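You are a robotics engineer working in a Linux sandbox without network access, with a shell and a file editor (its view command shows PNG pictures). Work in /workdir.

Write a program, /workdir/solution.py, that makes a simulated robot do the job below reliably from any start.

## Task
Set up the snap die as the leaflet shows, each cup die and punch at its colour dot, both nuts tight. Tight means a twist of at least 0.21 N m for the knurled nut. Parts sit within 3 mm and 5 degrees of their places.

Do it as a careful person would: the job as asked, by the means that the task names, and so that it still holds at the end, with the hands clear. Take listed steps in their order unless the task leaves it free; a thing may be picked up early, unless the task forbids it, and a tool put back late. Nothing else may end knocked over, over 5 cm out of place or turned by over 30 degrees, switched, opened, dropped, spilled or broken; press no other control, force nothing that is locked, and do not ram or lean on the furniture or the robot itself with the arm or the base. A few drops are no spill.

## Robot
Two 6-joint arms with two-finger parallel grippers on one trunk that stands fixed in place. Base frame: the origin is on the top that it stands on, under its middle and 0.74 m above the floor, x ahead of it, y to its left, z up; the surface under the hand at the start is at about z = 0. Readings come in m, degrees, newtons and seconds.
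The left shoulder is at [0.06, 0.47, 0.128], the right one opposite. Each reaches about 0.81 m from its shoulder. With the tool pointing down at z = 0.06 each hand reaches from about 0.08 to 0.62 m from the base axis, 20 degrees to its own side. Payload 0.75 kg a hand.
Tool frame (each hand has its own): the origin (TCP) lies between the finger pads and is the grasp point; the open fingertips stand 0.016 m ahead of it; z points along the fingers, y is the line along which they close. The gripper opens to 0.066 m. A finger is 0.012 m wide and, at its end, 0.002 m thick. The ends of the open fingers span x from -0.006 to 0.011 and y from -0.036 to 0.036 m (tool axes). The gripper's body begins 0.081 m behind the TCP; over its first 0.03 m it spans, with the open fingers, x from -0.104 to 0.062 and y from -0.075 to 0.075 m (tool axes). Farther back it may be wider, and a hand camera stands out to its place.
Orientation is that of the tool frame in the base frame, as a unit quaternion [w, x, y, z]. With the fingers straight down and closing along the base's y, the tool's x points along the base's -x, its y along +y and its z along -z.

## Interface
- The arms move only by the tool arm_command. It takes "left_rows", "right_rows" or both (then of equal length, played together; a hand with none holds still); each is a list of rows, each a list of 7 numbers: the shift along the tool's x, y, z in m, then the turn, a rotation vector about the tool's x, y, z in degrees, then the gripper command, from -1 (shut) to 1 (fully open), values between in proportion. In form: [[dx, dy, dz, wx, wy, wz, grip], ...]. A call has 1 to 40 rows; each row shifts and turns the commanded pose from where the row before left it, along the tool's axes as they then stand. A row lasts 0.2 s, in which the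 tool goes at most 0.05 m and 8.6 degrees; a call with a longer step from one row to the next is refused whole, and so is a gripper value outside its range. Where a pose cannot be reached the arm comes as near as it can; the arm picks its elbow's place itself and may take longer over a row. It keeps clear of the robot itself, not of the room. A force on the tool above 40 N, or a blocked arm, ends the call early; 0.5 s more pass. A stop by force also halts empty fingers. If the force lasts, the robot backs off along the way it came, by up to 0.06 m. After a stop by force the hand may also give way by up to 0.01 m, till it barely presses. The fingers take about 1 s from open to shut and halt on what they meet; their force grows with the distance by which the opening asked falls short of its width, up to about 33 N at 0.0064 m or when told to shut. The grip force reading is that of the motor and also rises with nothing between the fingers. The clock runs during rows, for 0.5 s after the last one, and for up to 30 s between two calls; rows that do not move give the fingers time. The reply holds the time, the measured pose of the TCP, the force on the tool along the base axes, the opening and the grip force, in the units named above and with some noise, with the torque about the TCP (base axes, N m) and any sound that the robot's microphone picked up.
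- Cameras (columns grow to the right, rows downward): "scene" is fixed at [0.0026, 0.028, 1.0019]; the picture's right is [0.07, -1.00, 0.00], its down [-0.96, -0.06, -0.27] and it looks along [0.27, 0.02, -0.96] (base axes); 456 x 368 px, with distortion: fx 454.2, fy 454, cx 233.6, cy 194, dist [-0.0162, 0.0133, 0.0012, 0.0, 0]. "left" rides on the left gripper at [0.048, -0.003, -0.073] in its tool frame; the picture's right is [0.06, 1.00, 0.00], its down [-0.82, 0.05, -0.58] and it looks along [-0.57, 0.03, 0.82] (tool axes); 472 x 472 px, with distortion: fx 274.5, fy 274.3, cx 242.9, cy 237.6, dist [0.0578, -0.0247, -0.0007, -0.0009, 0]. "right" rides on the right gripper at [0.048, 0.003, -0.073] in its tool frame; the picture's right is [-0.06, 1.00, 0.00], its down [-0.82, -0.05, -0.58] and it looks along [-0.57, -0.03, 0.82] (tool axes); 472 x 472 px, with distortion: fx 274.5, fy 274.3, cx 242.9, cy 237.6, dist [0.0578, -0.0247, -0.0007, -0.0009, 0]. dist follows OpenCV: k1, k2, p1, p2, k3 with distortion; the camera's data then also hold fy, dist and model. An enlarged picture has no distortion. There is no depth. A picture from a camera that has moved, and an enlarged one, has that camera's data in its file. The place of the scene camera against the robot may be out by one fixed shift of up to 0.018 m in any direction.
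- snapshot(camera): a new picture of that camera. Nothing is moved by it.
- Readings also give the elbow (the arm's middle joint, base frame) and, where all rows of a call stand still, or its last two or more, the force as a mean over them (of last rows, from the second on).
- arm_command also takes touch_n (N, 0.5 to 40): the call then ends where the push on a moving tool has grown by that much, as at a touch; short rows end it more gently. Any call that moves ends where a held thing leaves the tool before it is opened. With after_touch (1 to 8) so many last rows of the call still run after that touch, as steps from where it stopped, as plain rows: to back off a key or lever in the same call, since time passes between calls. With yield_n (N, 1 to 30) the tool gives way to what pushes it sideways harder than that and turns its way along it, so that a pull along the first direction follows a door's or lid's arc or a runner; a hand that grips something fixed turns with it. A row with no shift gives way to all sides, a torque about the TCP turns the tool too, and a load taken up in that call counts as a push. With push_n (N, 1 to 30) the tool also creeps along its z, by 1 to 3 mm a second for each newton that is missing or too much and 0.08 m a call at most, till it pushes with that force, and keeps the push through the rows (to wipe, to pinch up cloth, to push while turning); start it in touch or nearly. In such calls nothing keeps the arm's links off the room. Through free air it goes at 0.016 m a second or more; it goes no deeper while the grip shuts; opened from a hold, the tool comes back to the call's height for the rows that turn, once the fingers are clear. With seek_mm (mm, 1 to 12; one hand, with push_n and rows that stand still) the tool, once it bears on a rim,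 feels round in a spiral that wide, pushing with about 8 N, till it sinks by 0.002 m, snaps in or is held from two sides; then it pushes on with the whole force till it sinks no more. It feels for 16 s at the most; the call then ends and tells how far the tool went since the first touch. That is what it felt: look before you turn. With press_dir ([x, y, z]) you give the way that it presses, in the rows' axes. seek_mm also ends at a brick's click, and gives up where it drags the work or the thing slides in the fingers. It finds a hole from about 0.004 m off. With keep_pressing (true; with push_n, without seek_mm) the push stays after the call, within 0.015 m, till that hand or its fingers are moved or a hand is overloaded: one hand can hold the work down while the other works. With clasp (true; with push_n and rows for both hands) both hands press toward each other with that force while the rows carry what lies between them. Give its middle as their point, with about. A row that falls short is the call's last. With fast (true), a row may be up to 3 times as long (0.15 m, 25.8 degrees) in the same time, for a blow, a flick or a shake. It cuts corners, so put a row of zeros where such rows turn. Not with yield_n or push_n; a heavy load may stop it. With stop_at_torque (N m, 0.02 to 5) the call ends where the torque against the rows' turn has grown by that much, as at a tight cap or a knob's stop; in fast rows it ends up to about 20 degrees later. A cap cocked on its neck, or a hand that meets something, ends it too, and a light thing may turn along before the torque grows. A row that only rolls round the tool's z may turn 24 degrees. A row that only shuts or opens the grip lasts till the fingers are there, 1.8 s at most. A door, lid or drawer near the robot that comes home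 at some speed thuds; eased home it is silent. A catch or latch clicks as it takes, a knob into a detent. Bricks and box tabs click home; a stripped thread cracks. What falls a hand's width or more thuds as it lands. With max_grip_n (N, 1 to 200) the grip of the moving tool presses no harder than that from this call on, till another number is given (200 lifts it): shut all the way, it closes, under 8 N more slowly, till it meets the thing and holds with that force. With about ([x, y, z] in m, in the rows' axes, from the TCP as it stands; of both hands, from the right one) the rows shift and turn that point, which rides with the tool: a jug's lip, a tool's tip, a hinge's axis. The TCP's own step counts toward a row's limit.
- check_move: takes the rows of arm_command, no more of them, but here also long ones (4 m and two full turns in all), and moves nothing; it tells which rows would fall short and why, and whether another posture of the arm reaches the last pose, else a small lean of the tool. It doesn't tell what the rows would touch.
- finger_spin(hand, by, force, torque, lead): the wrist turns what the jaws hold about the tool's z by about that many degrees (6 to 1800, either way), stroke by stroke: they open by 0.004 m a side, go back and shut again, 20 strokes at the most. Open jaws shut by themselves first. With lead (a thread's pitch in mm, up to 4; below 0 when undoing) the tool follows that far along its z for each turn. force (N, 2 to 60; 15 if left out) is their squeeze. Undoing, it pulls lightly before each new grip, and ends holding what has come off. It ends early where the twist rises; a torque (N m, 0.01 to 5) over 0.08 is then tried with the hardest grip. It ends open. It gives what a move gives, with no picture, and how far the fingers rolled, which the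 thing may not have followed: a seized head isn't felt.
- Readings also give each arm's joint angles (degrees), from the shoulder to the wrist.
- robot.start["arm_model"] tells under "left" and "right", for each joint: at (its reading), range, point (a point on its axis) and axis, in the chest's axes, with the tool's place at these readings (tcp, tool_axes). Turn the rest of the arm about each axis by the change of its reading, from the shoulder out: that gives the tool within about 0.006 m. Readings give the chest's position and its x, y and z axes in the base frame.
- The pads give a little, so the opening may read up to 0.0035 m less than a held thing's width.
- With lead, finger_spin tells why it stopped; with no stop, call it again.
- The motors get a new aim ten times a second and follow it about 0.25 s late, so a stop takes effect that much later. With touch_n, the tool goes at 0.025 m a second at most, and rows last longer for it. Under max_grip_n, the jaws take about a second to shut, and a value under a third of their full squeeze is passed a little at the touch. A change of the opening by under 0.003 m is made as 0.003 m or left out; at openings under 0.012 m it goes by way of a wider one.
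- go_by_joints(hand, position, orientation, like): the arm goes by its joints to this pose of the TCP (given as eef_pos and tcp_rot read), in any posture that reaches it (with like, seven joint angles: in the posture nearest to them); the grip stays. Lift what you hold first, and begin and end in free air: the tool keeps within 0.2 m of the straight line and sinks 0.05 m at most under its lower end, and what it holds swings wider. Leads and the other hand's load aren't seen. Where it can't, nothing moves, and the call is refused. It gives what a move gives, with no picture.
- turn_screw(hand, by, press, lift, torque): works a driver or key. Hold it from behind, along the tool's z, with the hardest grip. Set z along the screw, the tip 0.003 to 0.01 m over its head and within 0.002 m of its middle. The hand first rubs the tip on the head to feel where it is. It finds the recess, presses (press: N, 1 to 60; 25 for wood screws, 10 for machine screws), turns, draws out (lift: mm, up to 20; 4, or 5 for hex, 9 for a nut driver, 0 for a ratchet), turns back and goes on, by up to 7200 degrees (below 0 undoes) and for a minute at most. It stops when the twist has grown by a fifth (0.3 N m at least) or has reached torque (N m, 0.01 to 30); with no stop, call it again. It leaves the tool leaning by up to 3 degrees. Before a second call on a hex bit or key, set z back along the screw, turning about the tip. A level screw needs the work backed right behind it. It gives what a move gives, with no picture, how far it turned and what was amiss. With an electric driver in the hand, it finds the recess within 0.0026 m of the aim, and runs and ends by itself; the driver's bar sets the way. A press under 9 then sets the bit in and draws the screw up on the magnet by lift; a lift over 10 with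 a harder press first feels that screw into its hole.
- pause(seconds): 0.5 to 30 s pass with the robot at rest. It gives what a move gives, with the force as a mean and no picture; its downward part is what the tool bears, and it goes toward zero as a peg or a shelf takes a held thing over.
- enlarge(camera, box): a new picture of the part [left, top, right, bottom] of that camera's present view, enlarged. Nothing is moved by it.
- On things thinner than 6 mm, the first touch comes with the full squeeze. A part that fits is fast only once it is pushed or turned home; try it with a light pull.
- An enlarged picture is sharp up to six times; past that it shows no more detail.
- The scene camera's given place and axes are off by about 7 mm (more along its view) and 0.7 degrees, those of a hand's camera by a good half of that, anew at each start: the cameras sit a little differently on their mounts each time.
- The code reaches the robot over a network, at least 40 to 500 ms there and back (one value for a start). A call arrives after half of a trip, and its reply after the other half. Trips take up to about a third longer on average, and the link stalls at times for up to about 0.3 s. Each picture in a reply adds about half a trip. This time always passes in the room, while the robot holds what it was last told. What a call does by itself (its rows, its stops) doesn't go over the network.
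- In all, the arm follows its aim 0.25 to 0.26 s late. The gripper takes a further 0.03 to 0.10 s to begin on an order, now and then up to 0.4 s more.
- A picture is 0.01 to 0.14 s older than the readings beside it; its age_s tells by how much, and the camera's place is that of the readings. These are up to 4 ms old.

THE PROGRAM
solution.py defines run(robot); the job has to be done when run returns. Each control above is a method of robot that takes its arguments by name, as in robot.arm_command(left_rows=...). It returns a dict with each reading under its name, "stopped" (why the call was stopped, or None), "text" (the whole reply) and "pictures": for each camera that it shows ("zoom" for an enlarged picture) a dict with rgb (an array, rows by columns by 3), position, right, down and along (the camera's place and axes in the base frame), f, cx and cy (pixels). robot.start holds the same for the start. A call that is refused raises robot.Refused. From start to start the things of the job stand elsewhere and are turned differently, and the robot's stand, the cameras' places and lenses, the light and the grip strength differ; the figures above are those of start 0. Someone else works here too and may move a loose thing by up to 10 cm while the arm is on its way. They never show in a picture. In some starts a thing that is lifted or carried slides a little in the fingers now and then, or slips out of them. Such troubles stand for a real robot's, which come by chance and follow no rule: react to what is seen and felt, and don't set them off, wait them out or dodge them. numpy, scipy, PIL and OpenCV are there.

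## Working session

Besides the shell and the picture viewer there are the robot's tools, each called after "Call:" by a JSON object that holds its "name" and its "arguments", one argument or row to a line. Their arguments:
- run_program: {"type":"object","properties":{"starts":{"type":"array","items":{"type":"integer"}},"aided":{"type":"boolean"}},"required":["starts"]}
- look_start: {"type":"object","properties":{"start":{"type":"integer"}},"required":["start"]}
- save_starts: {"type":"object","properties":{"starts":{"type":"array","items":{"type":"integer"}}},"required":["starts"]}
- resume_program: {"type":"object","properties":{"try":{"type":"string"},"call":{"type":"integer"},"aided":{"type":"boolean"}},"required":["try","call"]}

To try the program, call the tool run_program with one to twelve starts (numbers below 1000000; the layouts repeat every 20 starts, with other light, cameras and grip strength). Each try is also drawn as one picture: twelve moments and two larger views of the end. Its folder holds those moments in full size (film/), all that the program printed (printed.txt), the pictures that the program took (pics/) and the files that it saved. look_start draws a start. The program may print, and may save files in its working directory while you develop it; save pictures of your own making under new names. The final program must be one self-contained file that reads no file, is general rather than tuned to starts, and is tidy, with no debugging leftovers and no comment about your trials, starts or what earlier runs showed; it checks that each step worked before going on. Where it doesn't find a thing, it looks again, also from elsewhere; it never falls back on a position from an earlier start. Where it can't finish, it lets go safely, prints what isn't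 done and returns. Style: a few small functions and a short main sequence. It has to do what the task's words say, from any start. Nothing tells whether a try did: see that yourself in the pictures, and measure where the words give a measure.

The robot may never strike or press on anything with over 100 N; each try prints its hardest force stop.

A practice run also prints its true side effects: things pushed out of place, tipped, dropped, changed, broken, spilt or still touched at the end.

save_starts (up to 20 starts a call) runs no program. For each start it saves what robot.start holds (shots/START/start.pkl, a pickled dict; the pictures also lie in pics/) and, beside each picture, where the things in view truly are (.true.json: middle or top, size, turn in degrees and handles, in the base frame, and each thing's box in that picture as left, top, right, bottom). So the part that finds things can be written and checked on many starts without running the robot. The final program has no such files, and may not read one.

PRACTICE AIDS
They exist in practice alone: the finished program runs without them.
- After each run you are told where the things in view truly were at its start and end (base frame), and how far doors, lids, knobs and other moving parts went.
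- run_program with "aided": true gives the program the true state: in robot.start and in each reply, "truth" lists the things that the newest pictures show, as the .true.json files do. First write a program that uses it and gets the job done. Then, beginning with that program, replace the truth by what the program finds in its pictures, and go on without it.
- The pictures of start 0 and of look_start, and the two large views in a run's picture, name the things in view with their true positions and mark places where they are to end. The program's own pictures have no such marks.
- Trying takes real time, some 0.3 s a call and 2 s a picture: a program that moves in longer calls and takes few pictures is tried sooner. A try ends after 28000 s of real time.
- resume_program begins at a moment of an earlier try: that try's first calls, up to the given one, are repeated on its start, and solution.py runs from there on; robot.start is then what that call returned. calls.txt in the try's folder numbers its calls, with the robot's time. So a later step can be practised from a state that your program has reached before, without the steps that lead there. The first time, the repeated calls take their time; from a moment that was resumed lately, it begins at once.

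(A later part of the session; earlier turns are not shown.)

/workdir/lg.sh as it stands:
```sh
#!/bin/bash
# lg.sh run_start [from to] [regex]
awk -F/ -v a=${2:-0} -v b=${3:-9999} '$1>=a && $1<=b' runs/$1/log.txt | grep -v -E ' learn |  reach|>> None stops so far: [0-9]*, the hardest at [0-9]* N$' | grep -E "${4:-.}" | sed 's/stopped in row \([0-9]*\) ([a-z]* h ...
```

```bash
cd /workdir && cat src/a_shapes.py
```

```text
"""Sets up the snap die: cup dies, edge guide, springs, punch plate, punches and nuts.

Lengths are in mm and angles in degrees. The world frame lies on the table under the middle of
the bolster, x away from the robot, y to its left. A pose is a 4 x 4 matrix.
"""
import copy
import re
from collections import namedtuple
from itertools import accumulate, combinations, islice, permutations, product

import cv2
import numpy as np
from numpy.linalg import inv, norm
from scipy.fft import irfft2, next_fast_len, rfft2
from scipy.optimize import least_squares
from scipy.spatial.transform import Rotation


# ---------------------------------------------------------------- poses

def pose_of(axes, place):
    pose = np.eye(4)
    pose[:3, :3], pose[:3, 3] = axes, place
    return pose


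def motion(amounts):
    """The pose for a shift and a rotation vector, six numbers in all."""
    return pose_of(cv2.Rodrigues(np.radians(np.array(amounts[3:], float)))[0], amounts[:3])


def amounts_of(pose):
    return np.r_[pose[:3, 3], Rotation.from_matrix(pose[:3, :3]).as_rotvec(degrees=True)]


def shift(x=0, y=0, z=0):
    return pose_of(np.eye(3), (x, y, z))


def turn(x=0, y=0, z=0):
    return motion((0, 0, 0, x, y, z))


def apply(pose, points):
    return np.asarray(points, float) @ pose[:3, :3].T + pose[:3, 3]


def gap(pose, goal):
    """The shift and the turn, along the world's axes, that bring pose to goal."""
    return amounts_of(pose_of(goal[:3, :3] @ pose[:3, :3].T, goal[:3, 3] - pose[:3, 3]))


def moved(pose, amounts):
    return pose_of(motion(amounts)[:3, :3] @ pose[:3, :3], pose[:3, 3] + amounts[:3])


def between(start, end, stride, angle=8):
    """Poses on the straight way from start to end, at most stride and angle apart, without the start."""
    step = amounts_of(inv(start) @ end)
    count = int(max(norm(step[:3]) / stride, norm(step[3:]) / angle)) + 1
    return [start @ motion(step * (index + 1) / count) for index in range(count)]


def nearest_on(start, step, pose):
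    """The pose on the line of this step from start that is as far along as pose is."""
    share = apply(inv(start), pose[:3, 3]) @ step[:3] / (step[:3] @ step[:3] + 1e-6)
    return start @ motion(np.r_[share * step[:3], np.clip(share, 0, 1) * step[3:]])


def ramp(values, zero, one):
    return np.clip((values - zero) / (one - zero), 0, 1)


def slant(pose):
    """The angle between the pose's z and the vertical."""
    return np.degrees(np.arccos(np.clip(pose[2, 2], -1, 1)))


def hand_pose(place, heading, lean=0):
    """Fingers down, the camera looking along heading, the tips leaning that way by lean."""
    return shift(*place) @ turn(z=heading) @ turn(y=180 - lean)


# ---------------------------------------------------------------- shapes

class Solid:
    """An upright cylinder (one radius) or box (two half widths). A flat one is a hole or a mark."""

    def __init__(self, paint, size, bottom, top=None, x=0, y=0):
        top = bottom if top is None else top
        self.paint, self.round, self.flat = paint, np.isscalar(size), top == bottom
        self.middle = np.array([x, y, (bottom + top) / 2])
        self.half = np.r_[np.ones(2) * size, max((top - bottom) / 2, .05)]

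    def outline(self, eye):
        """Points on the edges that could show from eye, and the edges' directions."""
        wide, long, high = self.half
        lines, pieces = [], []
        if self.round:
            angle = np.linspace(0, 2 * np.pi, int(8 + 2.4 * wide), endpoint=False)
            ring = np.c_[np.cos(angle), np.sin(angle), 0 * angle]
            pieces = [(wide * ring + (0, 0, z), np.cross(ring, (0, 0, 1)))
                      for z in ([0] if self.flat else [high, -high])]
            x, y, _ = eye - self.middle
            spread = np.arccos(min(1, wide / max(np.hypot(x, y), 1e-6)))
            if spread > 0 and high > 1:
                lines = [(np.array([wide * np.cos(a), wide * np.sin(a), 0]), 2)
                         for a in np.arctan2(y, x) + np.array([spread, -spread])]
        else:
            lines = [(np.roll((0, a, b), axis) * self.half, axis)
                     for axis, a, b in product(range(3), (1, -1), (1, -1))]
        for middle, axis in lines:
            count = int(max(2, min(self.half[axis] * .7, 10 + self.half[axis] * .2)))
            along = np.tile(np.eye(3)[axis], (count, 1))
            steps = (np.arange(count)[:, None] + .5) / count * 2 - 1
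            pieces.append((middle + along * steps * self.half[axis], along))
        return self.middle + np.vstack([p for p, _ in pieces]), np.vstack([d for _, d in pieces])

    def entry(self, eye, rays, margin=0):
        """How many ray lengths from eye each ray enters the solid; infinite where it misses."""
        start, half, rays = eye - self.middle, self.half + margin, np.ascontiguousarray(rays.T)
        with np.errstate(divide="ignore", invalid="ignore"):
            one, two = (-half - start)[:, None] / rays, (half - start)[:, None] / rays
            near, far = np.minimum(one, two), np.maximum(one, two)
            if self.round:
                a, b = rays[0] ** 2 + rays[1] ** 2, start[:2] @ rays[:2]
                root = np.sqrt(b * b - a * (start[:2] @ start[:2] - half[0] ** 2))
                near[0], far[0] = (-b - root) / a, (-b + root) / a
            near, far = near.max(0), far.min(0)
            return np.where((near < far) & (near > 0), near, np.inf)

    def distance(self, points):
        offset = np.abs(points - self.middle)
        if self.round:
            offset[..., 0], offset[..., 1] = np.hypot(offset[..., 0], offset[..., 1]), 0
        offset -= self.half
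        return norm(np.maximum(offset, 0), axis=-1) + np.minimum(offset.max(-1), 0)

    def corners(self):
        return self.middle + self.half * np.array(list(product((1, -1), repeat=3)))

    def shifted(self, place):
        x, y, z = self.middle + place
        high = 0 if self.flat else self.half[2]
        return Solid(self.paint, self.half[0] if self.round else self.half[:2], z - high, z + high, x, y)


def holes(radius, heights, places, x=0):
    return [Solid("dark", radius, z, x=x, y=y) for z in heights for y in places]


BOARD_TOP, BOLSTER_TOP, PLATE_TOP, POST_TOP = 9, 31, 92, 106
DIE_X, DOT_X, PIN_X = -8, -29, 28
DIE_YS, POST_YS, PIN_YS = (34, 0, -34), (85, -85), (38, -38)
DOTS = np.array([(DOT_X, y, BOLSTER_TOP) for y in DIE_YS], float)

BOLSTER = ([Solid("grey", (40, 105), BOARD_TOP, BOLSTER_TOP)]
           + holes(6.3, [BOLSTER_TOP], DIE_YS, DIE_X)
           + [Solid("dot", 5, BOLSTER_TOP, x=DOT_X, y=y) for y in DIE_YS]
           + [Solid("steel", 3, BOLSTER_TOP, 42, PIN_X, y) for y in PIN_YS]
           + [Solid("steel", 6, BOLSTER_TOP, PLATE_TOP, DIE_X, y) for y in POST_YS]
           + [Solid("steel", 4, PLATE_TOP, POST_TOP - .5, DIE_X, y) for y in POST_YS])


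BOARD = Solid("wood", (160, 390), 0, BOARD_TOP, x=30)
HOLDERS = ([Solid("wood", (15, 71), BOARD_TOP, 23, -30, 225), Solid("wood", (15, 75), BOARD_TOP, 49, 70, -260)]
           + [Solid("wood", (25, 4), BOARD_TOP, 17, 120, y) for y in (60, -60)]
           + [Solid("wood", 5, BOARD_TOP, 19, 70, y) for y in (220, 300)])
SUPPORTS = [BOARD, BOLSTER[0], Solid("steel", (18, 102), 76, PLATE_TOP, DIE_X),
            Solid("wood", (15, 71), BOARD_TOP, 12, -30, 225), *HOLDERS[:4]]
SURROUNDINGS = [([Solid("leaflet", (100, 285), 0, 300, x=100)], shift(197) @ turn(y=28)),
                ([Solid("basket", (170, 130), 0, 100, 45, -538)], np.eye(4))]


def solids_of(kind, colour):
    """A part standing on the origin, a bar lying along y. The first solid is the one to grip."""
    return {
        "cup die": [Solid(colour, 9.8, 10.8, 23.3), Solid("steel", 6, .8, 10.8),
                    Solid("lid", 9.8, 23.4), Solid("lid", 9.1, 25)],
        "punch": [Solid(colour, 10.7, 39.9, 50), Solid("steel", 5.9, 2.3, 39.9), Solid("lid", 4.1, 50.1)],
        "spring": [Solid(colour, 10.1, .4, 44.6)] + holes(6.8, (.3, 44.7), [0]),
        "nut": [Solid(colour, 14.3, 5, 14), Solid(colour, 8, 0, 5)] + holes(4.1, (0, 14), [0]),
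        "edge guide": [Solid(colour, (7, 52), 0, 14)] + holes(3.65, (0, 14), PIN_YS),
        "punch plate": [Solid("steel", (18, 102), 0, 16)] + holes(6.5, (0, 16), DIE_YS + POST_YS),
    }[kind]


def floor_under(points):
    return BOARD_TOP * (BOARD.distance(points * (1, 1, 0) + (0, 0, BOARD_TOP / 2)) < 0)


def distances(things, points):
    """How far each point is from the nearest of the things, each a list of solids with its pose."""
    middle = points.reshape(-1, 3).mean(0)
    reach = norm(points - middle, axis=-1).max() + 40
    nearest = np.full(points.shape[:-1], 99.)
    for solids, pose in things:
        back = inv(pose)
        near = [solid for solid in solids if not solid.flat and solid.distance(apply(back, middle)) < reach]
        local = apply(back, points) if near else None
        for solid in near:
            np.minimum(nearest, solid.distance(local), out=nearest)
    return nearest


class Part:
    """A loose part of the kit; its pose is None while it isn't known."""

    # The height of the grip on it; that of its foot as it meets the seat, is safely on it, is lowered to and sits.
    # A part that is lowered to below its seat is pushed home before it is let go.
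    LEVELS = {"cup die": (16.5, BOLSTER_TOP, 25.5, 10, 20), "edge guide": (7.5, 43, 37, 23, BOLSTER_TOP),
              "spring": (25, POST_TOP, 70, 31, BOLSTER_TOP), "punch plate": (8, POST_TOP, 82, 70, 76),
              "punch": (42, PLATE_TOP, 72, 57, 53), "nut": (7.5, POST_TOP, 101.5, 96, PLATE_TOP)}

    def __init__(self, kind, colour):
        self.kind, self.colour, self.pose, self.last_place = kind, colour, None, np.zeros(3)
        self.bad_holds, self.doubts = [], 0
        self.name = f"{colour} {kind}" if kind in ("cup die", "punch") else kind
        self.grip_level, self.entry_level, self.caught_level, self.release_level, self.seat_level = self.LEVELS[kind]
        self.solids = solids_of(kind, colour)
        self.body = self.solids[0]
        self.width = 2 * self.body.half[0]
        self.points = np.vstack([solid.outline(solid.middle)[0][::2] for solid in self.solids if solid.paint != "dark"])
        self.points[self.points[:, 2] < 2.5, 2] = 0

    def middle(self, pose=None):
        return apply(self.pose if pose is None else pose, self.body.middle)

    def bottom(self, pose):
        return apply(pose, self.points)[:, 2].min()

    def attitudes(self):
        """The ways in which the part can come to rest; for a bar, the level ones."""
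        if not self.body.round:
            return [turn(z=yaw) for yaw in range(0, 180, 6)]
        lying = {"cup die": [90], "punch": [83], "spring": [90], "nut": [38, 90]}[self.kind]
        standing = [0] if self.kind == "spring" else [0, 180]
        return ([turn(y=tilt) for tilt in standing]
                + [turn(z=yaw) @ turn(y=tilt) for tilt in lying for yaw in range(0, 360, 20)])

    def either_way(self, pose):
        """The pose and, for a round part on its side, the same end for end."""
        middle, lies = self.middle(pose), self.body.round and 30 < slant(pose) < 150
        return [pose] + [shift(*middle) @ turn(z=180) @ shift(*-middle) @ pose] * int(lies)

    def tilted(self, pose, x=0, y=0):
        return pose @ shift(*self.body.middle) @ turn(x, y) @ shift(*-self.body.middle)
```

```bash
cd /workdir && W=190 ./lg.sh 027_start100 255 330
```

```text
258/587 die 0.61 132.19 [0 0.5 -0.3 -0.1 0 0.2]
258/587 seated 0.71 0.80 [-0.1 0.1 0.1 0.1 -0.3 0] E(0.1 0.5 -1.3) t0:0
258/587 == red punch [123.7 -355.0 52.9]
260/596 ways [43.3 70.9 81.2]
260/596 inspect 0.87 0.81 E(1.8 -0.4 -0.1) t0:0
260/596 move right True 1.69 [123.0 -354.1 65.0] [-0.4 0 -0.9] [-9.0 32.9 113.8] [-0.4 0 -0.9]
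262/601 ways [39.1 68.0 80.8]
262/601 track 0.81 E(1.8 -0.2 0.2) t0:0
264/605 grasp [0.5 0.1 -1.3 0.2 -0.3 -0.2]
266/608 lifted 20.60 [19.8 0 54.0]
268/614 inhand 0.64 19.92 [0.9 0 -1.3 -0.2 -0.3 0]
268/614 die 0.67 94.64 [-0.3 0.5 -0.6 0 0 -0.1]
268/614 lineup [-0.5 2.4 -8.7 0.8 0.3 -0.2] E(0.2 1.5 -1.9) t1:0
273/625 inhand 0.65 20.64 [1.0 0 -1.3 -0.1 -0.2 0]
273/625 die 0.65 85.01 [0 1.1 -0.4 0 0 -0.1]
273/625 lineup [-0.7 -1.7 -1.6 -0.2 0.1 0.2] E(0.8 1.8 -1.9) t0:1
276/630 inhand 0.63 19.10 [0.9 0 -1.3 -0.1 -0.2 0]
276/630 die 0.62 75.48 [0.1 0.9 -1.0 0 0 -0.2]
276/630 lineup [-0.4 0.2 -0.4 0 0.2 -0.3] E(0.5 1.8 -1.6) t0:1
277/633 lower True [-8.6 34.6 89.2] [-2.8 -4.4 -2.2]
279/636 inhand 0.64 19.65 [0.7 0 -1.2 -0.2 -0.6 0]
279/636 die 0.67 100.48 [0.2 1.0 -0.4 0 0 -0.3]
279/636 lineup [-1.1 1.9 -12.1 2.0 -0.7 -0.3] E(0.7 2.0 -2.3) t2:2
284/647 inhand 0.67 21.35 [0.6 0 -1.1 -0.2 -0.5 0]
284/647 die 0.66 100.80 [0.3 1.0 -0.8 0 0 -0.1]
284/647 lineup [-0.7 -1.2 -13.7 -0.3 0 0.3] E(1.1 2.0 -2.1) t0:1
289/658 inhand 0.66 20.88 [1.0 0 -1.4 -0.1 -0.1 0]
289/658 die 0.64 82.94 [0.1 1.0 -0.6 0 0 -0.1]
289/658 lineup [0.1 0.1 -2.4 0.4 0 0.3] E(0 2.0 -1.2) t0:0
290/661 lower True [-8.8 35.3 104.4] [-3.7 -7.8 -3.6]
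292/664 inhand 0.69 22.91 [0.6 0 -1.1 -0.3 -0.6 0]
292/664 die 0.68 110.50 [0.2 1.1 -0.7 0 0 -0.1]
292/664 lineup [-0.5 0.5 -21.5 1.9 -0.6 -0.5] E(1.1 2.4 -2.3) t2:2
293/666   >> None right hand out of reach, approached as far as the arm can: row 1 (row 1: the arm is stretched; short by 0.014 m and 1.0 degrees)
293/666 TROUBLE the arm was stopped on its way
294/669 !! cup [-9.0 27.0 42.0 93.0]
294/669 !! cup [-3.0 0 39.0 28.0]
294/669 !! cup [-6.0 -34.0 40.0 6.0]
295/670 !! cup [-9.0 27.0 41.0 88.0]
295/670 !! cup [-3.0 0 39.0 27.0]
295/670 !! cup [-5.0 -33.0 37.0 18.0]
296/670   >> None right hand out of reach, approached as far as the arm can: row 1 (row 1: the arm is stretched; short by 0.044 m and 1.0 degrees)
296/670 == red punch [-8.1 35.0 212.7]
296/678 !! cup [-9.0 27.0 41.0 88.0]
296/678 !! cup [-3.0 0 39.0 27.0]
296/678 !! cup [-5.0 -33.0 37.0 18.0]
297/682 !! cup [-9.0 27.0 41.0 88.0]
297/682 !! cup [-3.0 0 39.0 27.0]
297/682 !! cup [-5.0 -33.0 37.0 18.0]
298/682 !! cup [-9.0 27.0 41.0 88.0]
298/682 !! cup [-3.0 0 39.0 27.0]
298/682 !! cup [-5.0 -33.0 37.0 18.0]
299/682 ways [-14.2 15.7 0]
299/682 inspect 0.50 0.00 E(13.9 -11.2 13.6) t66:0
299/687 !! cup [-9.0 27.0 41.0 88.0]
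299/687 !! cup [-3.0 0 39.0 27.0]
299/687 !! cup [-5.0 -33.0 37.0 18.0]
300/687 !! cup [-9.0 27.0 41.0 88.0]
300/687 !! cup [-3.0 0 39.0 27.0]
300/687 !! cup [-5.0 -33.0 37.0 18.0]
301/687 ways [-21.2 8.6 0]
301/687 inspect 0.42 0.00 E(-2.5 1.4 39.4) t171:0
301/693 !! cup [-9.0 27.0 41.0 88.0]
301/693 !! cup [-3.0 0 39.0 27.0]
301/693 !! cup [-5.0 -33.0 37.0 18.0]
302/693 !! cup [-9.0 27.0 41.0 88.0]
302/693 !! cup [-3.0 0 39.0 27.0]
302/693 !! cup [-5.0 -33.0 37.0 18.0]
303/693 ways [-5.7 24.2 0]
303/693 inspect 0.54 0.00 E(2.7 16.5 13.6) t68:2
303/693 find red punch 0.53 E(2.7 16.5 13.6) t68:2
303/693 TROUBLE it is not where it was
303/693 == red punch [-6.6 33.8 101.0]
303/714 !! cup [-9.0 27.0 41.0 88.0]
303/714 !! cup [-3.0 0 39.0 27.0]
303/714 !! cup [-5.0 -33.0 37.0 18.0]
304/714 !! cup [-9.0 27.0 41.0 88.0]
304/714 !! cup [-3.0 0 39.0 27.0]
304/714 !! cup [-5.0 -33.0 37.0 18.0]
305/714 ways [11.9 46.7 52.9] [7.6 39.6 53.0]
305/714 inspect 0.59 0.53 E(2.7 -14.6 14.1) t68:0
305/714 move left True 3.62 [-7.0 40.5 112.9] [-0.7 0 -0.7] [-12.5 29.5 111.1] [0.4 0 -0.9]
305/732 !! cup [-9.0 27.0 41.0 88.0]
305/732 !! cup [-3.0 0 39.0 27.0]
305/732 !! cup [-5.0 -33.0 37.0 18.0]
306/732 !! cup [-9.0 27.0 41.0 88.0]
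306/732 !! cup [-3.0 0 39.0 27.0]
306/732 !! cup [-5.0 -33.0 37.0 18.0]
307/732 ways [7.9 41.6 50.2] [6.7 39.2 52.4]
307/732 track 0.50 E(2.2 -15.4 12.0) t67:0
307/734 !! cup [-9.0 27.0 41.0 88.0]
307/734 !! cup [-3.0 0 39.0 27.0]
307/734 !! cup [-5.0 -33.0 37.0 18.0]
308/736 !! cup [-9.0 27.0 41.0 88.0]
308/736 !! cup [-3.0 0 39.0 27.0]
308/736 !! cup [-5.0 -33.0 37.0 18.0]
309/736 grasp [-0.5 0.6 -1.2 0.1 -0.3 0.1]
309/737 !! cup [-9.0 27.0 41.0 88.0]
309/737 !! cup [-3.0 0 39.0 27.0]
309/737 !! cup [-5.0 -33.0 37.0 18.0]
310/738 !! cup [-9.0 27.0 41.0 88.0]
310/738 !! cup [-3.0 0 39.0 27.0]
310/738 !! cup [-6.0 -33.0 37.0 18.0]
311/738 lifted 20.60 [-9.6 0 53.3]
311/743 !! cup [-9.0 27.0 41.0 88.0]
311/743 !! cup [-3.0 0 39.0 27.0]
311/743 !! cup [-6.0 -33.0 37.0 18.0]
312/743 !! cup [-9.0 27.0 41.0 88.0]
312/743 !! cup [-3.0 0 39.0 27.0]
312/743 !! cup [-6.0 -33.0 37.0 18.0]
313/743 inhand 0.39 1.59 [1.3 0 -0.7 0.1 22.4 0]
313/743 die 0.65 82.53 [0.7 -1.0 0.2 0 0 -0.1]
313/743 lineup [-8.9 -14.6 -11.5 -17.7 14.0 -0.1] E(-6.3 -6.9 -9.2) t23:68
313/747 !! cup [-9.0 27.0 41.0 88.0]
313/747 !! cup [-3.0 0 39.0 27.0]
313/747 !! cup [-6.0 -33.0 37.0 18.0]
314/749 !! cup [-9.0 27.0 41.0 88.0]
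314/749 !! cup [-3.0 0 39.0 27.0]
314/749 !! cup [-6.0 -33.0 37.0 18.0]
315/749 !! cup [-9.0 27.0 41.0 88.0]
315/749 !! cup [-3.0 0 39.0 27.0]
315/749 !! cup [-6.0 -33.0 37.0 18.0]
316/749 inhand 0.33 0.26 [0.2 0.1 -5.3 0 6.4 0]
316/749 die 0.55 69.70 [1.5 -0.8 0.1 0 0 0.4]
316/749 lineup [8.6 10.1 -6.7 12.2 -10.2 0.8] E(-11.8 -13.8 0.8) t16:46
316/753 !! cup [-9.0 27.0 41.0 88.0]
316/753 !! cup [-3.0 0 39.0 27.0]
316/753 !! cup [-6.0 -33.0 37.0 18.0]
317/755 !! cup [-9.0 27.0 41.0 88.0]
317/755 !! cup [-3.0 0 39.0 27.0]
317/755 !! cup [-6.0 -33.0 37.0 18.0]
318/755 !! cup [-9.0 27.0 41.0 88.0]
318/755 !! cup [-3.0 0 39.0 27.0]
318/755 !! cup [-6.0 -33.0 37.0 18.0]
319/755 inhand 0.34 0.66 [-0.7 -0.2 -4.5 0.1 25.7 0]
319/755 die 0.69 92.57 [0.5 -1.1 0.4 0 0 -0.1]
319/755 lineup [-9.2 -12.0 -0.7 -14.7 12.2 -0.7] E(-7.4 -8.4 -4.3) t19:62
319/759 !! cup [-9.0 27.0 41.0 88.0]
319/759 !! cup [-3.0 0 39.0 27.0]
319/759 !! cup [-6.0 -33.0 37.0 18.0]
320/761 !! cup [-9.0 27.0 41.0 88.0]
320/761 !! cup [-3.0 0 39.0 27.0]
320/761 !! cup [-6.0 -33.0 37.0 18.0]
321/761 !! cup [-9.0 27.0 41.0 88.0]
321/761 !! cup [-3.0 0 39.0 27.0]
321/761 !! cup [-6.0 -33.0 37.0 18.0]
322/761 inhand 0.33 0.25 [0.4 0 -5.6 0 5.6 0]
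322/761 die 0.56 74.35 [1.6 -0.6 0.3 0 0 0.3]
322/761 lineup [10.0 11.7 -5.3 15.6 -12.7 0.6] E(-12.1 -13.7 2.1) t20:42
322/765 !! cup [-9.0 27.0 41.0 88.0]
322/765 !! cup [-3.0 0 39.0 27.0]
322/765 !! cup [-6.0 -33.0 37.0 18.0]
323/767 !! cup [-9.0 27.0 41.0 88.0]
323/767 !! cup [-3.0 0 39.0 27.0]
323/767 !! cup [-6.0 -33.0 37.0 18.0]
324/770 !! cup [-9.0 27.0 41.0 88.0]
324/770 !! cup [-3.0 0 39.0 27.0]
324/770 !! cup [-6.0 -33.0 37.0 18.0]
325/772 !! cup [-9.0 27.0 41.0 88.0]
325/772 !! cup [-3.0 0 39.0 27.0]
325/772 !! cup [-6.0 -33.0 37.0 18.0]
326/772 lower True [-6.3 33.2 65.0] [-0.3 2.2 -0.8]
326/774 !! cup [-9.0 27.0 41.0 88.0]
326/774 !! cup [-3.0 0 39.0 27.0]
326/774 !! cup [-6.0 -33.0 37.0 18.0]
327/775 !! cup [-9.0 27.0 41.0 88.0]
327/775 !! cup [-3.0 0 39.0 27.0]
327/775 !! cup [-6.0 -33.0 37.0 18.0]
328/778 !! cup [-9.0 27.0 41.0 88.0]
328/778 !! cup [-3.0 0 39.0 27.0]
328/778 !! cup [-6.0 -33.0 37.0 18.0]
329/778 !! cup [-9.0 27.0 41.0 88.0]
329/778 !! cup [-3.0 0 39.0 27.0]
329/778 !! cup [-6.0 -33.0 37.0 18.0]
330/778 die 0.58 89.99 [0.6 -0.6 0.4 0 0 -0.1]
330/778 seated 0.35 0.38 [0.1 0.2 -1.3 -0.5 0.3 0] E(-13.3 -15.5 -20.6) t0:79
330/782 !! cup [-9.0 27.0 41.0 88.0]
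330/782 !! cup [-3.0 0 39.0 27.0]
330/782 !! cup [-6.0 -33.0 37.0 18.0]
```

```bash
cd /workdir && cat pc.py; python pc.py 027_start100 272 297 2>&1 | cut -c1-260
```

```text
# pc.py run from to : print calls
import pickle,sys,numpy as np,rp
G=rp.source(); globals().update(G)
st,C=pickle.load(open('runs/'+sys.argv[1]+'/calls.pkl','rb'))
np.set_printoptions(precision=2,suppress=True,linewidth=220)
for i in range(int(sys.argv[2]),int(sys.argv[3])+1):
    n,k,r=C[i-1]
    if n!='arm_command': print(i,n); continue
    s='left' if 'left_rows' in k else 'right'; R=np.array(k[s+'_rows'])
    print(i,s,len(R),{a:b for a,b in k.items() if 'rows' not in a},'pos',np.array(r[s+'_eef_pos'])*1000,'J',np.array(r[s+'_joint angles']),'F',np.array(r[s+'_wrist_force']),'T',np.array(r[s+'_ft_torque']),r[s+'_grip_width'],other_text(r)[:330])
    if len(sys.argv)>4: print(R*([1000]*3+[1]*4))
272 right 9 {} pos [312.7  84.8 154.5] J [66.8 40.9  0.  44.3 -4.1 74.6  6.9] F [-0.9 -1.  -0.6] T [-0.04  0.06 -0.01] 0.0206 
273 snapshot
274 right 9 {} pos [313.   83.7 154.6] J [66.7 40.7  0.  44.5 -4.  74.7  6.7] F [-0.5 -0.9  1.1] T [-0.01  0.04  0.  ] 0.0206 
275 right 9 {} pos [312.3  82.9 152.8] J [66.7 40.4  0.  45.3 -3.9 74.2  6.2] F [0.7 1.  0.7] T [-0.08  0.08  0.04] 0.0206 
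276 snapshot
277 right 9 {'touch_n': 8} pos [311.1  83.  145.6] J [66.8 40.2  0.  47.  -4.  72.8  6.4] F [-2.8 -4.4 -2.2] T [ 0.13 -0.05 -0.03] 0.0206 stopped in row 3 (right hand): the force on the tool changed by as much as was asked; the commanded pose now lies on the r
278 right 14 {} pos [314.1  82.5 165.6] J [66.6 44.8  0.  34.3 -4.  83.5  5.9] F [-3.9 -8.9 -3.4] T [ 0.11 -0.03  0.07] 0.0206 
279 snapshot
280 right 9 {} pos [312.3  83.4 155.2] J [66.7 43.4  0.  38.9 -3.8 79.8  6.3] F [1.8 3.1 1.1] T [-0.08  0.02 -0.01] 0.0206 
281 right 9 {} pos [312.4  83.4 166.2] J [66.8 42.3  0.  39.2 -4.  79.4  6.7] F [ 0.1 -1.8 -0.3] T [-0.09  0.08  0.  ] 0.0206 
282 right 9 {} pos [312.3  83.4 173. ] J [66.8 41.2  0.  40.1 -4.1 78.5  6.8] F [0.1 1.5 1. ] T [-0.13  0.1   0.01] 0.0206 
283 right 10 {} pos [313.   83.5 166.5] J [66.7 41.5  0.  40.8 -4.  77.8  6.7] F [1.8 1.5 1.5] T [-0.11  0.11  0.01] 0.0206 
284 snapshot
285 right 9 {} pos [313.1  83.5 167.3] J [66.7 40.6  0.  42.4 -3.9 76.4  6.3] F [0.3 1.5 1.6] T [-0.13  0.07  0.04] 0.0206 
286 right 9 {} pos [312.3  84.1 161.4] J [66.8 40.7  0.  43.2 -4.2 75.7  7. ] F [0.2 1.9 1.9] T [-0.12  0.07 -0.05] 0.0206 
287 right 9 {} pos [312.4  84.2 157.3] J [66.8 40.9  0.  43.7 -3.9 75.3  6.4] F [1.4 1.1 1.7] T [-0.13  0.07  0.01] 0.0206 
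288 right 9 {} pos [312.   83.3 155.2] J [66.8 41.   0.  43.7 -4.1 75.5  6.9] F [-0.9 -2.6 -0.5] T [0.01 0.02 0.01] 0.0206 
289 snapshot
290 right 10 {'touch_n': 8} pos [311.1  83.4 160.8] J [67.  40.7  0.  43.3 -4.3 75.9  7. ] F [-3.7 -7.8 -3.6] T [ 0.12 -0.05  0.01] 0.0206 stopped in row 3 (right hand): the force on the tool changed by as much as was asked; the commanded pose now lies on the 
291 right 13 {} pos [313.4  83.6 174.6] J [66.7 45.7  0.  30.8 -4.  85.8  5.6] F [1.1 0.5 1.5] T [-0.12  0.06  0.02] 0.0206 
292 snapshot
293 right 9 {} pos [313.7  83.  213.1] J [66.7 50.6  0.  14.2 -4.1 95.5  5.6] F [-0.8 -2.5 -1.2] T [ 0.12 -0.04  0.01] 0.0206 right hand out of reach, approached as far as the arm can: row 1 (row 1: the arm is stretched; short by 0.014 m and 1.0 degrees)
294 right 33 {'touch_n': 6} pos [312.2  80.9 223.8] J [66.7 48.6  0.  16.1 -3.8 94.7  6.1] F [-1.6 -0.7 -1. ] T [-0.03 -0.06 -0.02] 0.0206 stopped in row 2 (right hand): the force on the tool changed by as much as was asked; the commanded pose now lies on the 
295 right 1 {} pos [312.5  80.3 225.6] J [66.7 48.4  0.  16.  -3.9 94.8  6.1] F [-1.3 -5.  -1.5] T [ 0.09 -0.07 -0.04] 0.0315 
296 right 3 {} pos [311.3  78.  229.4] J [66.7 48.9  0.  14.3 -3.9 96.3  6. ] F [-1.  -3.2 -0.8] T [ 0.1  -0.09 -0.03] 0.0315 right hand out of reach, approached as far as the arm can: row 1 (row 1: the arm is stretched; short by 0.044 m and 1.0 degrees)
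297 right 23 {} pos [ 228.7 -324.1  197.8] J [ 41.3 -25.1   0.  120.4  -0.4  85.4  11. ] F [-0.1 -0.3  2.2] T [-0.07  0.11  0.01] 0.0655 
```

```bash
cd /workdir && cat src/c_model.py; cat dev.py | head -120; cat rp.py
```

```text
# ---------------------------------------------------------------- the arm's geometry

UPPER_ARM, UPPER_ARM_BEND, FOREARM, HAND = 305.94, 11.31, 300, 200
JOINT_LOW, JOINT_HIGH = np.array([(-150, -60, 36, -110, 15, -162), (150, 66, 165, 110, 121, 162)])


def joints_for(shoulder, reading):
    """The six joint angles for a tool pose in the base frame, elbow up; stretched out if it is too far."""
    x, y, z = wrist = reading[:3, 3] - HAND * reading[:3, 2] - shoulder
    cosine = np.clip((wrist @ wrist - UPPER_ARM ** 2 - FOREARM ** 2) / (2 * UPPER_ARM * FOREARM), -1, 1)
    elbow, waist = np.arccos(cosine), np.arctan2(y, x)
    upper = np.arctan2(np.hypot(x, y), z) - np.arctan2(FOREARM * np.sin(elbow), UPPER_ARM + FOREARM * cosine)
    hand = (turn(y=-np.degrees(upper + elbow)) @ turn(z=-np.degrees(waist)) @ reading)[:3, :3]
    angles = waist, upper, elbow, np.arctan2(hand[1, 2], hand[0, 2]), np.arccos(hand[2, 2]), \
        np.arctan2(hand[2, 1], -hand[2, 0])
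    return np.degrees(angles) + (0, -UPPER_ARM_BEND, UPPER_ARM_BEND, 0, 0, 0)


def links_for(shoulder, angles):
    """The frame of each joint and, last, that of the tool."""
    frames, frame = [], shift(*shoulder)
    links = (0, 0, 0), (60, 0, 300), (0, 0, 200), (0, 0, 100), (0, 0, 100), (0, 0, 100)
    for angle, axis, link in zip(angles, "zyyzyz", links):
        frames.append(frame)
        frame = frame @ turn(**{axis: angle}) @ shift(*link)
    return np.array(frames + [frame])


class Calibration:
    """Turns the arm's readings into true world poses. It learns from views of the bolster how far the
    joints are offset, how they sag, how the hand sits on the wrist and where the robot stands."""

    DOUBT = np.r_[1.5, 1.5, 1.5, 3, 1.5, 1.5,  .3, .3, 1.5, 1.5,  .5, .5, .5, .4, .4, .4,  15, 100, 3, .3, .3, 1]
    BOLSTER_AHEAD = 315

    def __init__(self, shoulder):
        self.shoulder, self.errors, self.sightings = shoulder, np.zeros(len(self.DOUBT)), []

    def true_pose(self, reading, errors=None, chain=None):
        errors = self.errors if errors is None else errors
        places, axes, torques = chain or self.chain(reading)
        pose = shift(-self.BOLSTER_AHEAD) @ motion(errors[16:])
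        for place, axis, angle in zip(places, axes, errors[:6] + torques * np.r_[0, errors[6:10], 0]):
            rotation = cv2.Rodrigues(axis * np.radians(angle))[0]
            pose = pose @ pose_of(rotation, place - rotation @ place)
        return pose @ reading @ motion(errors[10:16])

    def chain(self, reading):
        """Each joint's place, axis and the torque of the arm's weight on it."""
        frames = links_for(self.shoulder, joints_for(self.shoulder, reading))
        places, axes = frames[:6, :3, 3], frames[range(6), :3, (2, 1, 1, 2, 1, 2)]
        middles = (places + np.vstack([places[1:], places[5:]])) / 2
        weights = np.array([0, .8, .6, .4, .3, .7])[:, None] * .0098
        moments = np.array([(weights * (middles - places[j]))[j:].sum(0) for j in range(6)])
        return places, axes, moments[:, 0] * axes[:, 1] - moments[:, 1] * axes[:, 0]

    def rough_reading(self, pose):
        return shift(self.BOLSTER_AHEAD - self.errors[16], -self.errors[17]) @ pose

    def reading_for(self, pose):
        reading = self.rough_reading(pose)
        for _ in range(3):
            reading = reading @ inv(self.true_pose(reading)) @ pose
        return reading

    def learn(self, reading, pose, information):
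        """Takes in one more sighting: at this reading the tool was seen to stand at pose."""
        spread = inv(information + np.eye(6) * 1e-4) + np.diag(np.repeat((.5, .15), 3) ** 2)
        self.sightings.append((reading, self.chain(reading), inv(pose), np.linalg.cholesky(inv(spread)).T))

        def misfit(scaled):
            return np.concatenate([scaled] + [
                weight @ amounts_of(self.true_pose(read, scaled * self.DOUBT, chain) @ back)
                for read, chain, back, weight in self.sightings])

        self.errors = self.DOUBT * least_squares(misfit, self.errors / self.DOUBT, loss="soft_l1", f_scale=2,
                                                 max_nfev=8).x



# ---- development helpers
import pickle, time, traceback
np.set_printoptions(precision=1, suppress=True, linewidth=200)
DEV = dict(calls=[], t=0, truth=None, shots=0, log=[])
def note(*a, quiet=False):
    f = lambda x: '%.2f' % x if isinstance(x, (float, np.floating)) else '[' + ' '.join('%.1f' % v for v in x) + ']' if isinstance(x, np.ndarray) else str(x)
    line = '%d/%.0f ' % (len(DEV['calls']), DEV['t']) + ' '.join(map(f, a))
    if DEV.get('replay'): print(line)
    else: open('log.txt', 'a').write(line + '\n')
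def other_text(r):
    return ' / '.join(l for l in r['text'].split('\n') if not l.startswith(('left_', 'right_', 'time_s', 'chest', 'left joints', 'right joints', 'stops so far')))
class Watch:
    def __init__(s, robot): s.robot = robot; s.start = robot.start; s.Refused = robot.Refused; DEV['start'] = robot.start; s.keep(robot.start)
    def keep(s, r):
        DEV['t'] = r.get('time_s', DEV['t'])
        T = r.get('truth'); T = (T['things'] if isinstance(T, dict) else T) or []
        if T:
            DEV['truth'] = T
            if 'B' in DEV: watch_die(T)
            for t in T:
                if t['name'] == 'die bolster' and 'B' not in DEV: DEV['B'] = np.array(t['centre']) * [1000, 1000, 0]
    def __getattr__(s, name):
        def call(**k):
            r = getattr(s.robot, name)(**k); s.keep(r)
            c = dict(r); c['pictures'] = {n: dict(p, rgb=store(p['rgb'], n)) for n, p in r.get('pictures', {}).items()}
            c['text'] = other_text(r); DEV['calls'].append((name, k, c))
            if name == 'arm_command' and (other_text(r) or r['stopped']) and 'touch_n' not in k and 'stop_at_torque' not in k: note('  >>', r['stopped'], other_text(r)[:300])
            if len(DEV['calls']) % 100 == 0: finish()
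            return r
        return call
def watch(robot): return Watch(robot)
def finish():
    if not DEV.get('replay'): pickle.dump((DEV['start'], DEV['calls']), open('calls.pkl', 'wb')); pickle.dump(DEV.get('cases', []), open('cases.pkl', 'wb'))
NM = {'cup die': 'cup die', 'punch': 'snap punch', 'nut': 'knurled nut', 'spring': 'die spring', 'edge guide': 'edge guide', 'punch plate': 'punch plate'}
HT = {'cup die': 25, 'punch': 50, 'spring': 45, 'nut': 14, 'edge guide': 14, 'punch plate': 16}
def truth_error(bench, part, pose):
    c = apply(pose, (0, 0, HT[part.kind] / 2)); T = [t for t in DEV['truth'] or [] if t['name'] == NM[part.kind]]
    if not T or 'B' not in DEV: return 'at(%.0f %.0f %.0f) t%.0f' % (*c, slant(pose))
    t = min(T, key=lambda t: norm(np.array(t['centre']) * 1000 - DEV['B'] - c))
    return 'E(%.1f %.1f %.1f) t%.0f:%d' % (*(c - np.array(t['centre']) * 1000 + DEV['B']), slant(pose), t['tilt'])
def truth_held(bench, arm): return truth_error(bench, arm.held, arm.pose() @ arm.grasp)
def shot(view, part, pose, tag):
    solids = getattr(part, 'solids', part); n = len(DEV['calls'])
    if not len(visible_edges(view, solids, pose)[0]): im = cv2.resize(np.uint8(view.rgb[::-1, ::-1, ::-1]), (400, 400))
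    else: im = overlay(view, [(solids, pose)], 3, pad=25, size=400)
    cv2.putText(im, f'{n} {tag}', (3, 16), 0, .6, (0, 0, 255), 2)
    cv2.imwrite(DEV.get('replay', '') + f's{n:04d}_{tag}.jpg', im)
def overlay(view,items,scale=3,box=None,pad=12,size=None):
    im=cv2.resize(np.uint8(view.rgb[...,::-1]),None,fx=scale,fy=scale,interpolation=cv2.INTER_CUBIC); U=[]
    for k,(solids,pose) in enumerate(items):
        P,_=visible_edges(view,solids,pose)
        if not len(P): continue
        u=view.pixels(apply(pose,P)); U.append(u)
        for p in u: cv2.circle(im,tuple(np.int32(((p+.5)*scale-.5)*16)),14,[(255,0,255),(255,255,0),(0,0,255)][k%3],-1,cv2.LINE_AA,4)
    if box is None and U:
        U=np.vstack(U); c=(U.min(0)+U.max(0))/2; r=(U.max(0)-U.min(0)).max()/2+pad; box=[*(c-r),*(c+r)]
    if box is not None:
        x0,y0,x1,y1=np.int32(np.array(box)*scale); b=400*scale
        im=cv2.copyMakeBorder(im,b,b,b,b,cv2.BORDER_CONSTANT)[y0+b:y1+b,x0+b:x1+b]
    im=im[::-1,::-1].copy()
    return cv2.resize(im,(size,size),interpolation=cv2.INTER_AREA) if size else im
def watch_die(T):
    b = DEV.get('bench')
    for t in T:
        c = np.array(t['centre']) * 1000 - DEV['B']
        if t['name'] == 'cup die' and b and sum(p.kind == 'cup die' for p in b.fitted) == 3 and (abs(c[2] - 33) > 1.6 or t['tilt'] > 4):
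            now = np.r_[c, t['tilt']]
            if abs(now - DEV.get('cup', 0)).max() > 5: DEV['cup'] = now; note('!! cup', now)
        if t['name'] == 'die bolster':
            now = np.r_[c[:2], (t['yaw'] + 180) % 180 - 90]
            if abs(now - DEV.get('bolster', np.zeros(3))).max() > 1.5: DEV['bolster'] = now; note('!! bolster', now)
def nut_truth(arm):
    N = [t for t in DEV['truth'] or [] if t['name'] == 'knurled nut']
    if not N: return ''
    t = min(N, key=lambda t: norm(np.array(t['centre']) * 1000 - DEV['B'] - arm.pose()[:3, 3]))
    DEV['yaw'] = t['yaw']
    return 'nut y%d z%.0f' % (t['yaw'], t['centre'][2] * 1000)
def keep_case(arm, view):
    if DEV.get('replay') or not DEV['truth']: return
    T = [t for t in DEV['truth'] if t['name'] == NM[arm.held.kind]]
    DEV.setdefault('cases', []).append(dict(call=len(DEV['calls']), kind=arm.held.kind, colour=arm.held.colour, tool=arm.pose(), first=arm.first_grasp, opening=arm.opening, side=arm.side, camera=view.camera, white=view.white, truth=T, B=DEV['B']))
def store(rgb, cam):
    if DEV.get('replay'): return None
    import os; os.makedirs('own', exist_ok=True)
    f = os.path.abspath('own/%04d_%s.png' % (len(DEV['calls']) + 1, cam)); cv2.imwrite(f, rgb, [cv2.IMWRITE_PNG_COMPRESSION, 1]); return 'own/' + os.path.basename(f)
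# import rp; rp.load(run, ncalls) -> replays and exposes everything in rp.G
import sys,glob,pickle,os,cv2
def source(extra=''):
    G={}
    s=''.join(open(f).read() for f in sorted(glob.glob('/workdir/src/*.py')))+open('/workdir/dev.py').read()+extra
    open('/workdir/v/replay_src.py','w').write(s); exec(compile(s,'/workdir/v/replay_src.py','exec'),G); return G
class End(BaseException): pass
RUN=['']
def image(x): return cv2.imread(RUN[0]+'/'+x) if isinstance(x,str) else cv2.imdecode(x,1)
def decode(r): return dict(r,pictures={c:dict(p,rgb=image(p['rgb'])) for c,p in r['pictures'].items()})
def load(run,N,quiet=True):
    RUN[0]=run; G=source(); st,calls=pickle.load(open(run+'/calls.pkl','rb'))
    os.system('rm -rf /workdir/v/r; mkdir -p /workdir/v/r'); G['DEV']['replay']='/workdir/v/r/'
    G['NOTES']=[]
    if quiet: G['note']=lambda *a,**k:G['NOTES'].append(a)
    class R:
        Refused=type('Refused',(Exception,),{}); start=st; i=0
        def __getattr__(s,name):
            def call(**k):
                if s.i>=min(N,len(calls)): raise End()
                n,_,r=calls[s.i]
                if n!=name: print('diverged at',s.i,n,name); raise End()
                s.i+=1; return decode(r)
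            return call
    try: G['run'](R())
    except End: pass
    G['calls']=calls; G['bench']=G['DEV']['bench']; return G
```

```bash
cd /workdir && python pc.py 027_start100 290 293 r 2>&1 | cut -c1-420; grep -E '^(27[7-9]|28[0-9]|29[0-3])/' runs/027_start100/log.txt | grep reach | cut -c1-150
```

```text
290 right 10 {'touch_n': 8} pos [311.1  83.4 160.8] J [67.  40.7  0.  43.3 -4.3 75.9  7. ] F [-3.7 -7.8 -3.6] T [ 0.12 -0.05  0.01] 0.0206 stopped in row 3 (right hand): the force on the tool changed by as much as was asked; the commanded pose now lies on the row's line, as far along as the tool got
[[ -9.63  -0.91 -31.64  -0.23  -2.97   0.37  -1.  ]
 [  1.63   0.24   4.41  -0.01  -0.    -0.03  -1.  ]
 [  1.62   0.24   4.41  -0.01  -0.    -0.03  -1.  ]
 [  1.62   0.24   4.41  -0.01  -0.    -0.03  -1.  ]
 [  1.62   0.24   4.41  -0.01  -0.    -0.03  -1.  ]
 [  1.62   0.24   4.41  -0.01  -0.    -0.03  -1.  ]
 [  1.62   0.24   4.41  -0.01  -0.    -0.03  -1.  ]
 [  1.61   0.24   4.41  -0.01  -0.    -0.03  -1.  ]
 [ 13.87   0.92  33.4    0.3    2.94  -0.24  -1.  ]
 [  1.61   0.24   4.41  -0.01  -0.    -0.03  -1.  ]]
291 right 13 {} pos [313.4  83.6 174.6] J [66.7 45.7  0.  30.8 -4.  85.8  5.6] F [1.1 0.5 1.5] T [-0.12  0.06  0.02] 0.0206 
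[[ -5.86  -2.36 -11.45   0.34   2.28  -0.1   -1.  ]
 [ -7.28  -1.06 -20.26   0.03   0.01   0.19  -1.  ]
 [  0.06   0.51  -0.    -0.15   0.02   0.02  -1.  ]
 [ -0.1   -1.11   0.17  -0.33   0.04  -0.17  -1.  ]
 [ -5.88  -0.92 -25.88  -0.28  -2.61   0.12  -1.  ]
 [  3.2   -1.68   5.54  -0.42  -0.64  -0.23  -1.  ]
 [  9.97   2.33  29.69   0.47   2.91  -0.17  -1.  ]
 [  0.5    0.4    1.83   0.07   0.11   0.01  -1.  ]
 [  0.5    0.4    1.83   0.07   0.11   0.01  -1.  ]
 [  0.5    0.4    1.82   0.07   0.11   0.01  -1.  ]
 [  0.51   0.4    1.82   0.07   0.11   0.01  -1.  ]
 [  0.51   0.41   1.82   0.07   0.1    0.01  -1.  ]
 [  0.51   0.41   1.82   0.07   0.1    0.01  -1.  ]]
292 snapshot
293 right 9 {} pos [313.7  83.  213.1] J [66.7 50.6  0.  14.2 -4.1 95.5  5.6] F [-0.8 -2.5 -1.2] T [ 0.12 -0.04  0.01] 0.0206 right hand out of reach, approached as far as the arm can: row 1 (row 1: the arm is stretched; short by 0.014 m and 1.0 degrees)
[[-14.69  -3.6  -45.54  -0.28  -1.74   0.73  -1.  ]
 [  5.67  -1.1    9.25  -0.68  -2.53   0.26  -1.  ]
 [ 10.33   2.24  29.56   0.49   2.91  -0.48  -1.  ]
 [  0.53   0.4    1.82   0.07   0.11   0.01  -1.  ]
 [  0.53   0.4    1.82   0.07   0.11   0.01  -1.  ]
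 [  0.53   0.4    1.81   0.07   0.1    0.01  -1.  ]
 [  0.54   0.4    1.81   0.07   0.1    0.01  -1.  ]
 [  0.54   0.4    1.81   0.07   0.1    0.01  -1.  ]
 [  0.54   0.41   1.81   0.07   0.1    0.01  -1.  ]]
279/636   reach [-1.1 1.9 -12.1 2.0 -0.7 -0.3] [-0.1 -0.8 0.5 0.4 -0.5 0.4]
280/640   reach [0.8 0.8 -1.8 1.4 -0.9 -0.2] [-0.1 -1.0 0.5 0.2 -0.5 0.5]
281/642   reach [0.2 -0.4 -12.9 0.3 -0.2 0.2] [-0.1 -1.0 0.5 0.1 -0.5 0.5]
282/644   reach [-0.1 -1.4 -19.9 -0.6 0.3 0.2] [-0.1 -1.0 0.5 0.2 -0.5 0.4]
284/647   reach [-0.7 -1.2 -13.7 -0.3 0.0 0.3] [-0.1 -1.0 0.5 0.2 -0.5 0.4]
285/650   reach [-1.2 -1.6 -14.6 -0.8 0.4 -0.1] [-0.0 -0.8 0.5 0.1 -0.5 0.5]
286/653   reach [-0.3 -1.9 -8.6 -0.6 0.3 0.3] [-0.1 -0.8 0.5 0.2 -0.5 0.3]
287/655   reach [-0.4 -1.7 -4.5 -0.4 0.2 -0.2] [-0.1 -0.8 0.5 0.2 -0.5 0.4]
292/664   reach [-0.5 0.5 -21.5 1.9 -0.6 -0.5] [-0.1 -1.0 0.5 0.3 -0.5 0.5]
293/666   >> None right hand out of reach, approached as far as the arm can: row 1 (row 1: the arm is stretched; short by 0.014 m and 1.0 degrees)
```

```bash
cd /workdir && grep -n "TROUBLE\| == " runs/027_start96/log.txt | head -30 | cut -c1-120; grep -n "TROUBLE\| == " runs/027_start98/log.txt | head -24 | cut -c1-120
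```

```text
41:42/123 == green cup die [-88.5 311.0 25.3]
62:60/198 == red cup die [-60.0 180.6 26.6]
93:86/257 == yellow cup die [-128.1 147.9 17.4]
123:113/321 TROUBLE it does not sit right
125:119/338 == yellow cup die [-2.4 -11.6 40.4]
133:128/387 TROUBLE it is not where it was
134:128/387 == yellow cup die [-14.0 7.6 49.0]
141:135/413 TROUBLE it is not where it was
143:138/425 == yellow cup die [-16.4 22.9 108.8]
150:145/450 TROUBLE it is not where it was
152:177/556 == yellow cup die [-125.2 42.1 19.3]
160:183/587 TROUBLE it is not where it was
161:183/587 == yellow cup die [-100.6 -197.1 24.3]
167:188/606 TROUBLE it is not where it was
168:188/606 == yellow cup die [-17.7 -16.2 38.2]
175:194/633 TROUBLE it is not where it was
177:200/651 == yellow cup die [-5.2 -8.1 46.2]
185:206/671 TROUBLE it is not under the hand
186:206/671 == yellow cup die [1.1 -8.4 49.0]
212:226/719 == edge guide [-139.2 64.2 9.8]
261:260/792 == spring [33.0 327.4 33.0]
283:280/838 == spring [9.9 176.5 31.3]
297:294/873 == spring [-99.8 1.0 33.0]
327:320/936 == punch plate [123.5 47.4 25.3]
350:341/986 == yellow punch [104.9 -184.2 53.9]
395:375/1065 == green punch [44.4 -282.2 55.1]
431:400/1128 == red punch [17.1 -373.4 54.4]
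453:418/1174 == nut [-101.1 -170.8 18.9]
518:512/1368 == nut [-96.5 -226.1 17.9]
41:42/121 == green cup die [-20.3 349.7 23.4]
63:61/194 == red cup die [-138.6 225.7 15.7]
69:66/208 TROUBLE it is not where it was
70:66/208 == red cup die [-204.9 292.0 8.9]
105:96/303 TROUBLE it does not sit right
106:96/303 == red cup die [-7.9 33.3 34.8]
128:116/362 == yellow cup die [-118.5 156.3 27.4]
154:137/410 == edge guide [-140.0 7.3 7.2]
178:159/465 == spring [176.0 271.6 23.1]
201:180/516 == spring [79.0 162.9 31.7]
217:198/559 == spring [-99.4 45.8 33.0]
247:224/620 == punch plate [127.4 -84.8 22.6]
277:250/680 == yellow punch [-95.0 -17.6 20.8]
283:254/704 TROUBLE it is not where it was
284:254/704 == yellow punch [5.0 22.5 53.9]
292:261/735 TROUBLE it is not where it was
293:261/735 == yellow punch [18.7 -196.7 54.8]
316:281/784 == green punch [24.3 -260.9 56.1]
339:300/827 == red punch [-2.1 -317.2 53.5]
368:323/883 == nut [-156.9 -197.4 6.6]
435:415/1079 == nut [-71.3 -277.2 15.9]
```

```bash
cd /workdir && W=150 ./lg.sh 027_start96 86 128 | grep -v ways; cat th.py; python th.py 027_start96 'cup die' 95 128 | cut -c1-160
```

```text
86/257 die 0.64 93.85 [0 -0.2 0.4 0 0 -0.1]
86/257 seated 0.66 0.82 [-0.2 0.2 0.6 -0.1 -0.7 0] E(0.1 -0.1 -0.1) t0:0
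86/257 == yellow cup die [-128.1 147.9 17.4]
89/266 inspect 0.77 0.71 E(4.8 6.8 -9.5) t0:0
89/266 move left True 0.60 [-120.3 159.9 29.4] [-0.1 0 -1.0] [-7.3 -1.4 52.9] [-0.1 0 -1.0]
91/272 track 0.72 E(1.8 4.2 -9.4) t0:0
94/279 grasp [-0.5 -0.3 -2.2 -0.1 -0.1 -0.1]
95/280 grasp [-0.4 -0.8 -0.5 -0.1 -0.1 -0.1]
97/283 lifted 18.50 [6.1 0 29.4]
99/290 inhand 0.53 8.09 [0.4 0.4 -3.5 0.3 1.9 0]
99/290 die 0.55 63.43 [0.1 0 1.1 0 0 0.2]
99/290 lineup [0.9 -0.5 -13.2 -1.5 -1.4 0.3] E(2.5 -2.8 -5.2) t2:2
101/294 inhand 0.55 9.24 [0.8 0.3 -3.9 0.4 1.8 0]
101/294 die 0.55 63.81 [-0.7 -0.1 1.2 0 0 0.1]
101/294 lineup [-0.5 -0.2 -2.8 0.3 -0.1 0] E(1.8 -2.9 -4.5) t0:3
102/297 lower True [-6.0 -2.7 24.6] [0.7 0.2 1.3]
103/299 lower True [-3.1 -7.9 24.2] [-0.4 -1.4 2.4]
107/304 die 0.59 115.43 [-0.5 0.2 0.8 0 0 0]
107/304 seated 0.45 0.17 [-0.1 -0.2 4.9 0.1 -0.2 0] E(-2.5 4.2 -5.7) t0:33
109/309 die 0.71 140.62 [-0.3 -0.4 0.8 0 0 0.1]
109/309 seated 0.23 0.30 [-0.1 0.1 10.0 -0.1 0 0] E(-2.3 3.6 -5.7) t0:33
111/316 die 0.59 127.20 [0 0.2 0.4 0 0 0]
111/316 seated 0.22 0.26 [0.1 -0.1 6.1 0 0.1 0] E(-2.0 4.2 -6.1) t0:33
113/321 die 0.60 140.35 [-0.1 0.1 1.3 0 0 -0.2]
113/321 seated 0.55 0.24 [-0.2 -0.2 7.0 0.2 -0.3 0] E(-2.1 4.1 -5.2) t0:33
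113/321 TROUBLE it does not sit right
119/338 find yellow cup die 0.48 E(3.5 -8.4 5.9) t170:33
119/338 == yellow cup die [-2.4 -11.6 40.4]
122/361 inspect 0.27 0.19 E(1.9 -1.5 1.7) t83:33
125/374 inspect 0.37 0.23 E(-9.2 12.3 4.5) t0:33
128/387 inspect 0.42 0.36 E(-0.2 -1.1 5.8) t171:33
128/387 find yellow cup die 0.40 E(-7.8 11.2 5.5) t6:33
128/387 TROUBLE it is not where it was
128/387 == yellow cup die [-14.0 7.6 49.0]
# th.py run name [from to]: truth history (changes only), relative to the bolster's start
import sys,pickle,numpy as np
start,calls=pickle.load(open(f'runs/{sys.argv[1]}/calls.pkl','rb'))
def T(r):
    t=r.get('truth'); return (t['things'] if isinstance(t,dict) else t) or []
B=[np.array(t['centre'])*[1000,1000,0] for t in T(start) if t['name']=='die bolster'][0]
seen=[]; a,b=(int(sys.argv[3]),int(sys.argv[4])) if len(sys.argv)>3 else (0,9999)
for i,(n,k,r) in enumerate(calls):
    if not r['pictures']: continue
    out=[]
    for t in T(r):
        if sys.argv[2] in t['name']:
            c=np.array(t['centre'])*1000-B; key=np.r_[c,t['tilt']/2,t['yaw']/1.2 if 'bolster' in t['name'] else 0]
            if not any(abs(key-s).max()<1.5 for s in seen[-8:]):
                seen.append(key); out.append('(%.0f %.0f %.0f t%d y%d)'%(*c,t['tilt'],t['yaw']))
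    if out and a<=i+1<=b: print(i+1,*out,end=' | ')
print()
99 (-11 3 68 t2 y179) | 101 (-10 3 57 t3 y179) | 107 (-6 -4 39 t33 y-179) (-8 -34 33 t0 y157) | 
```

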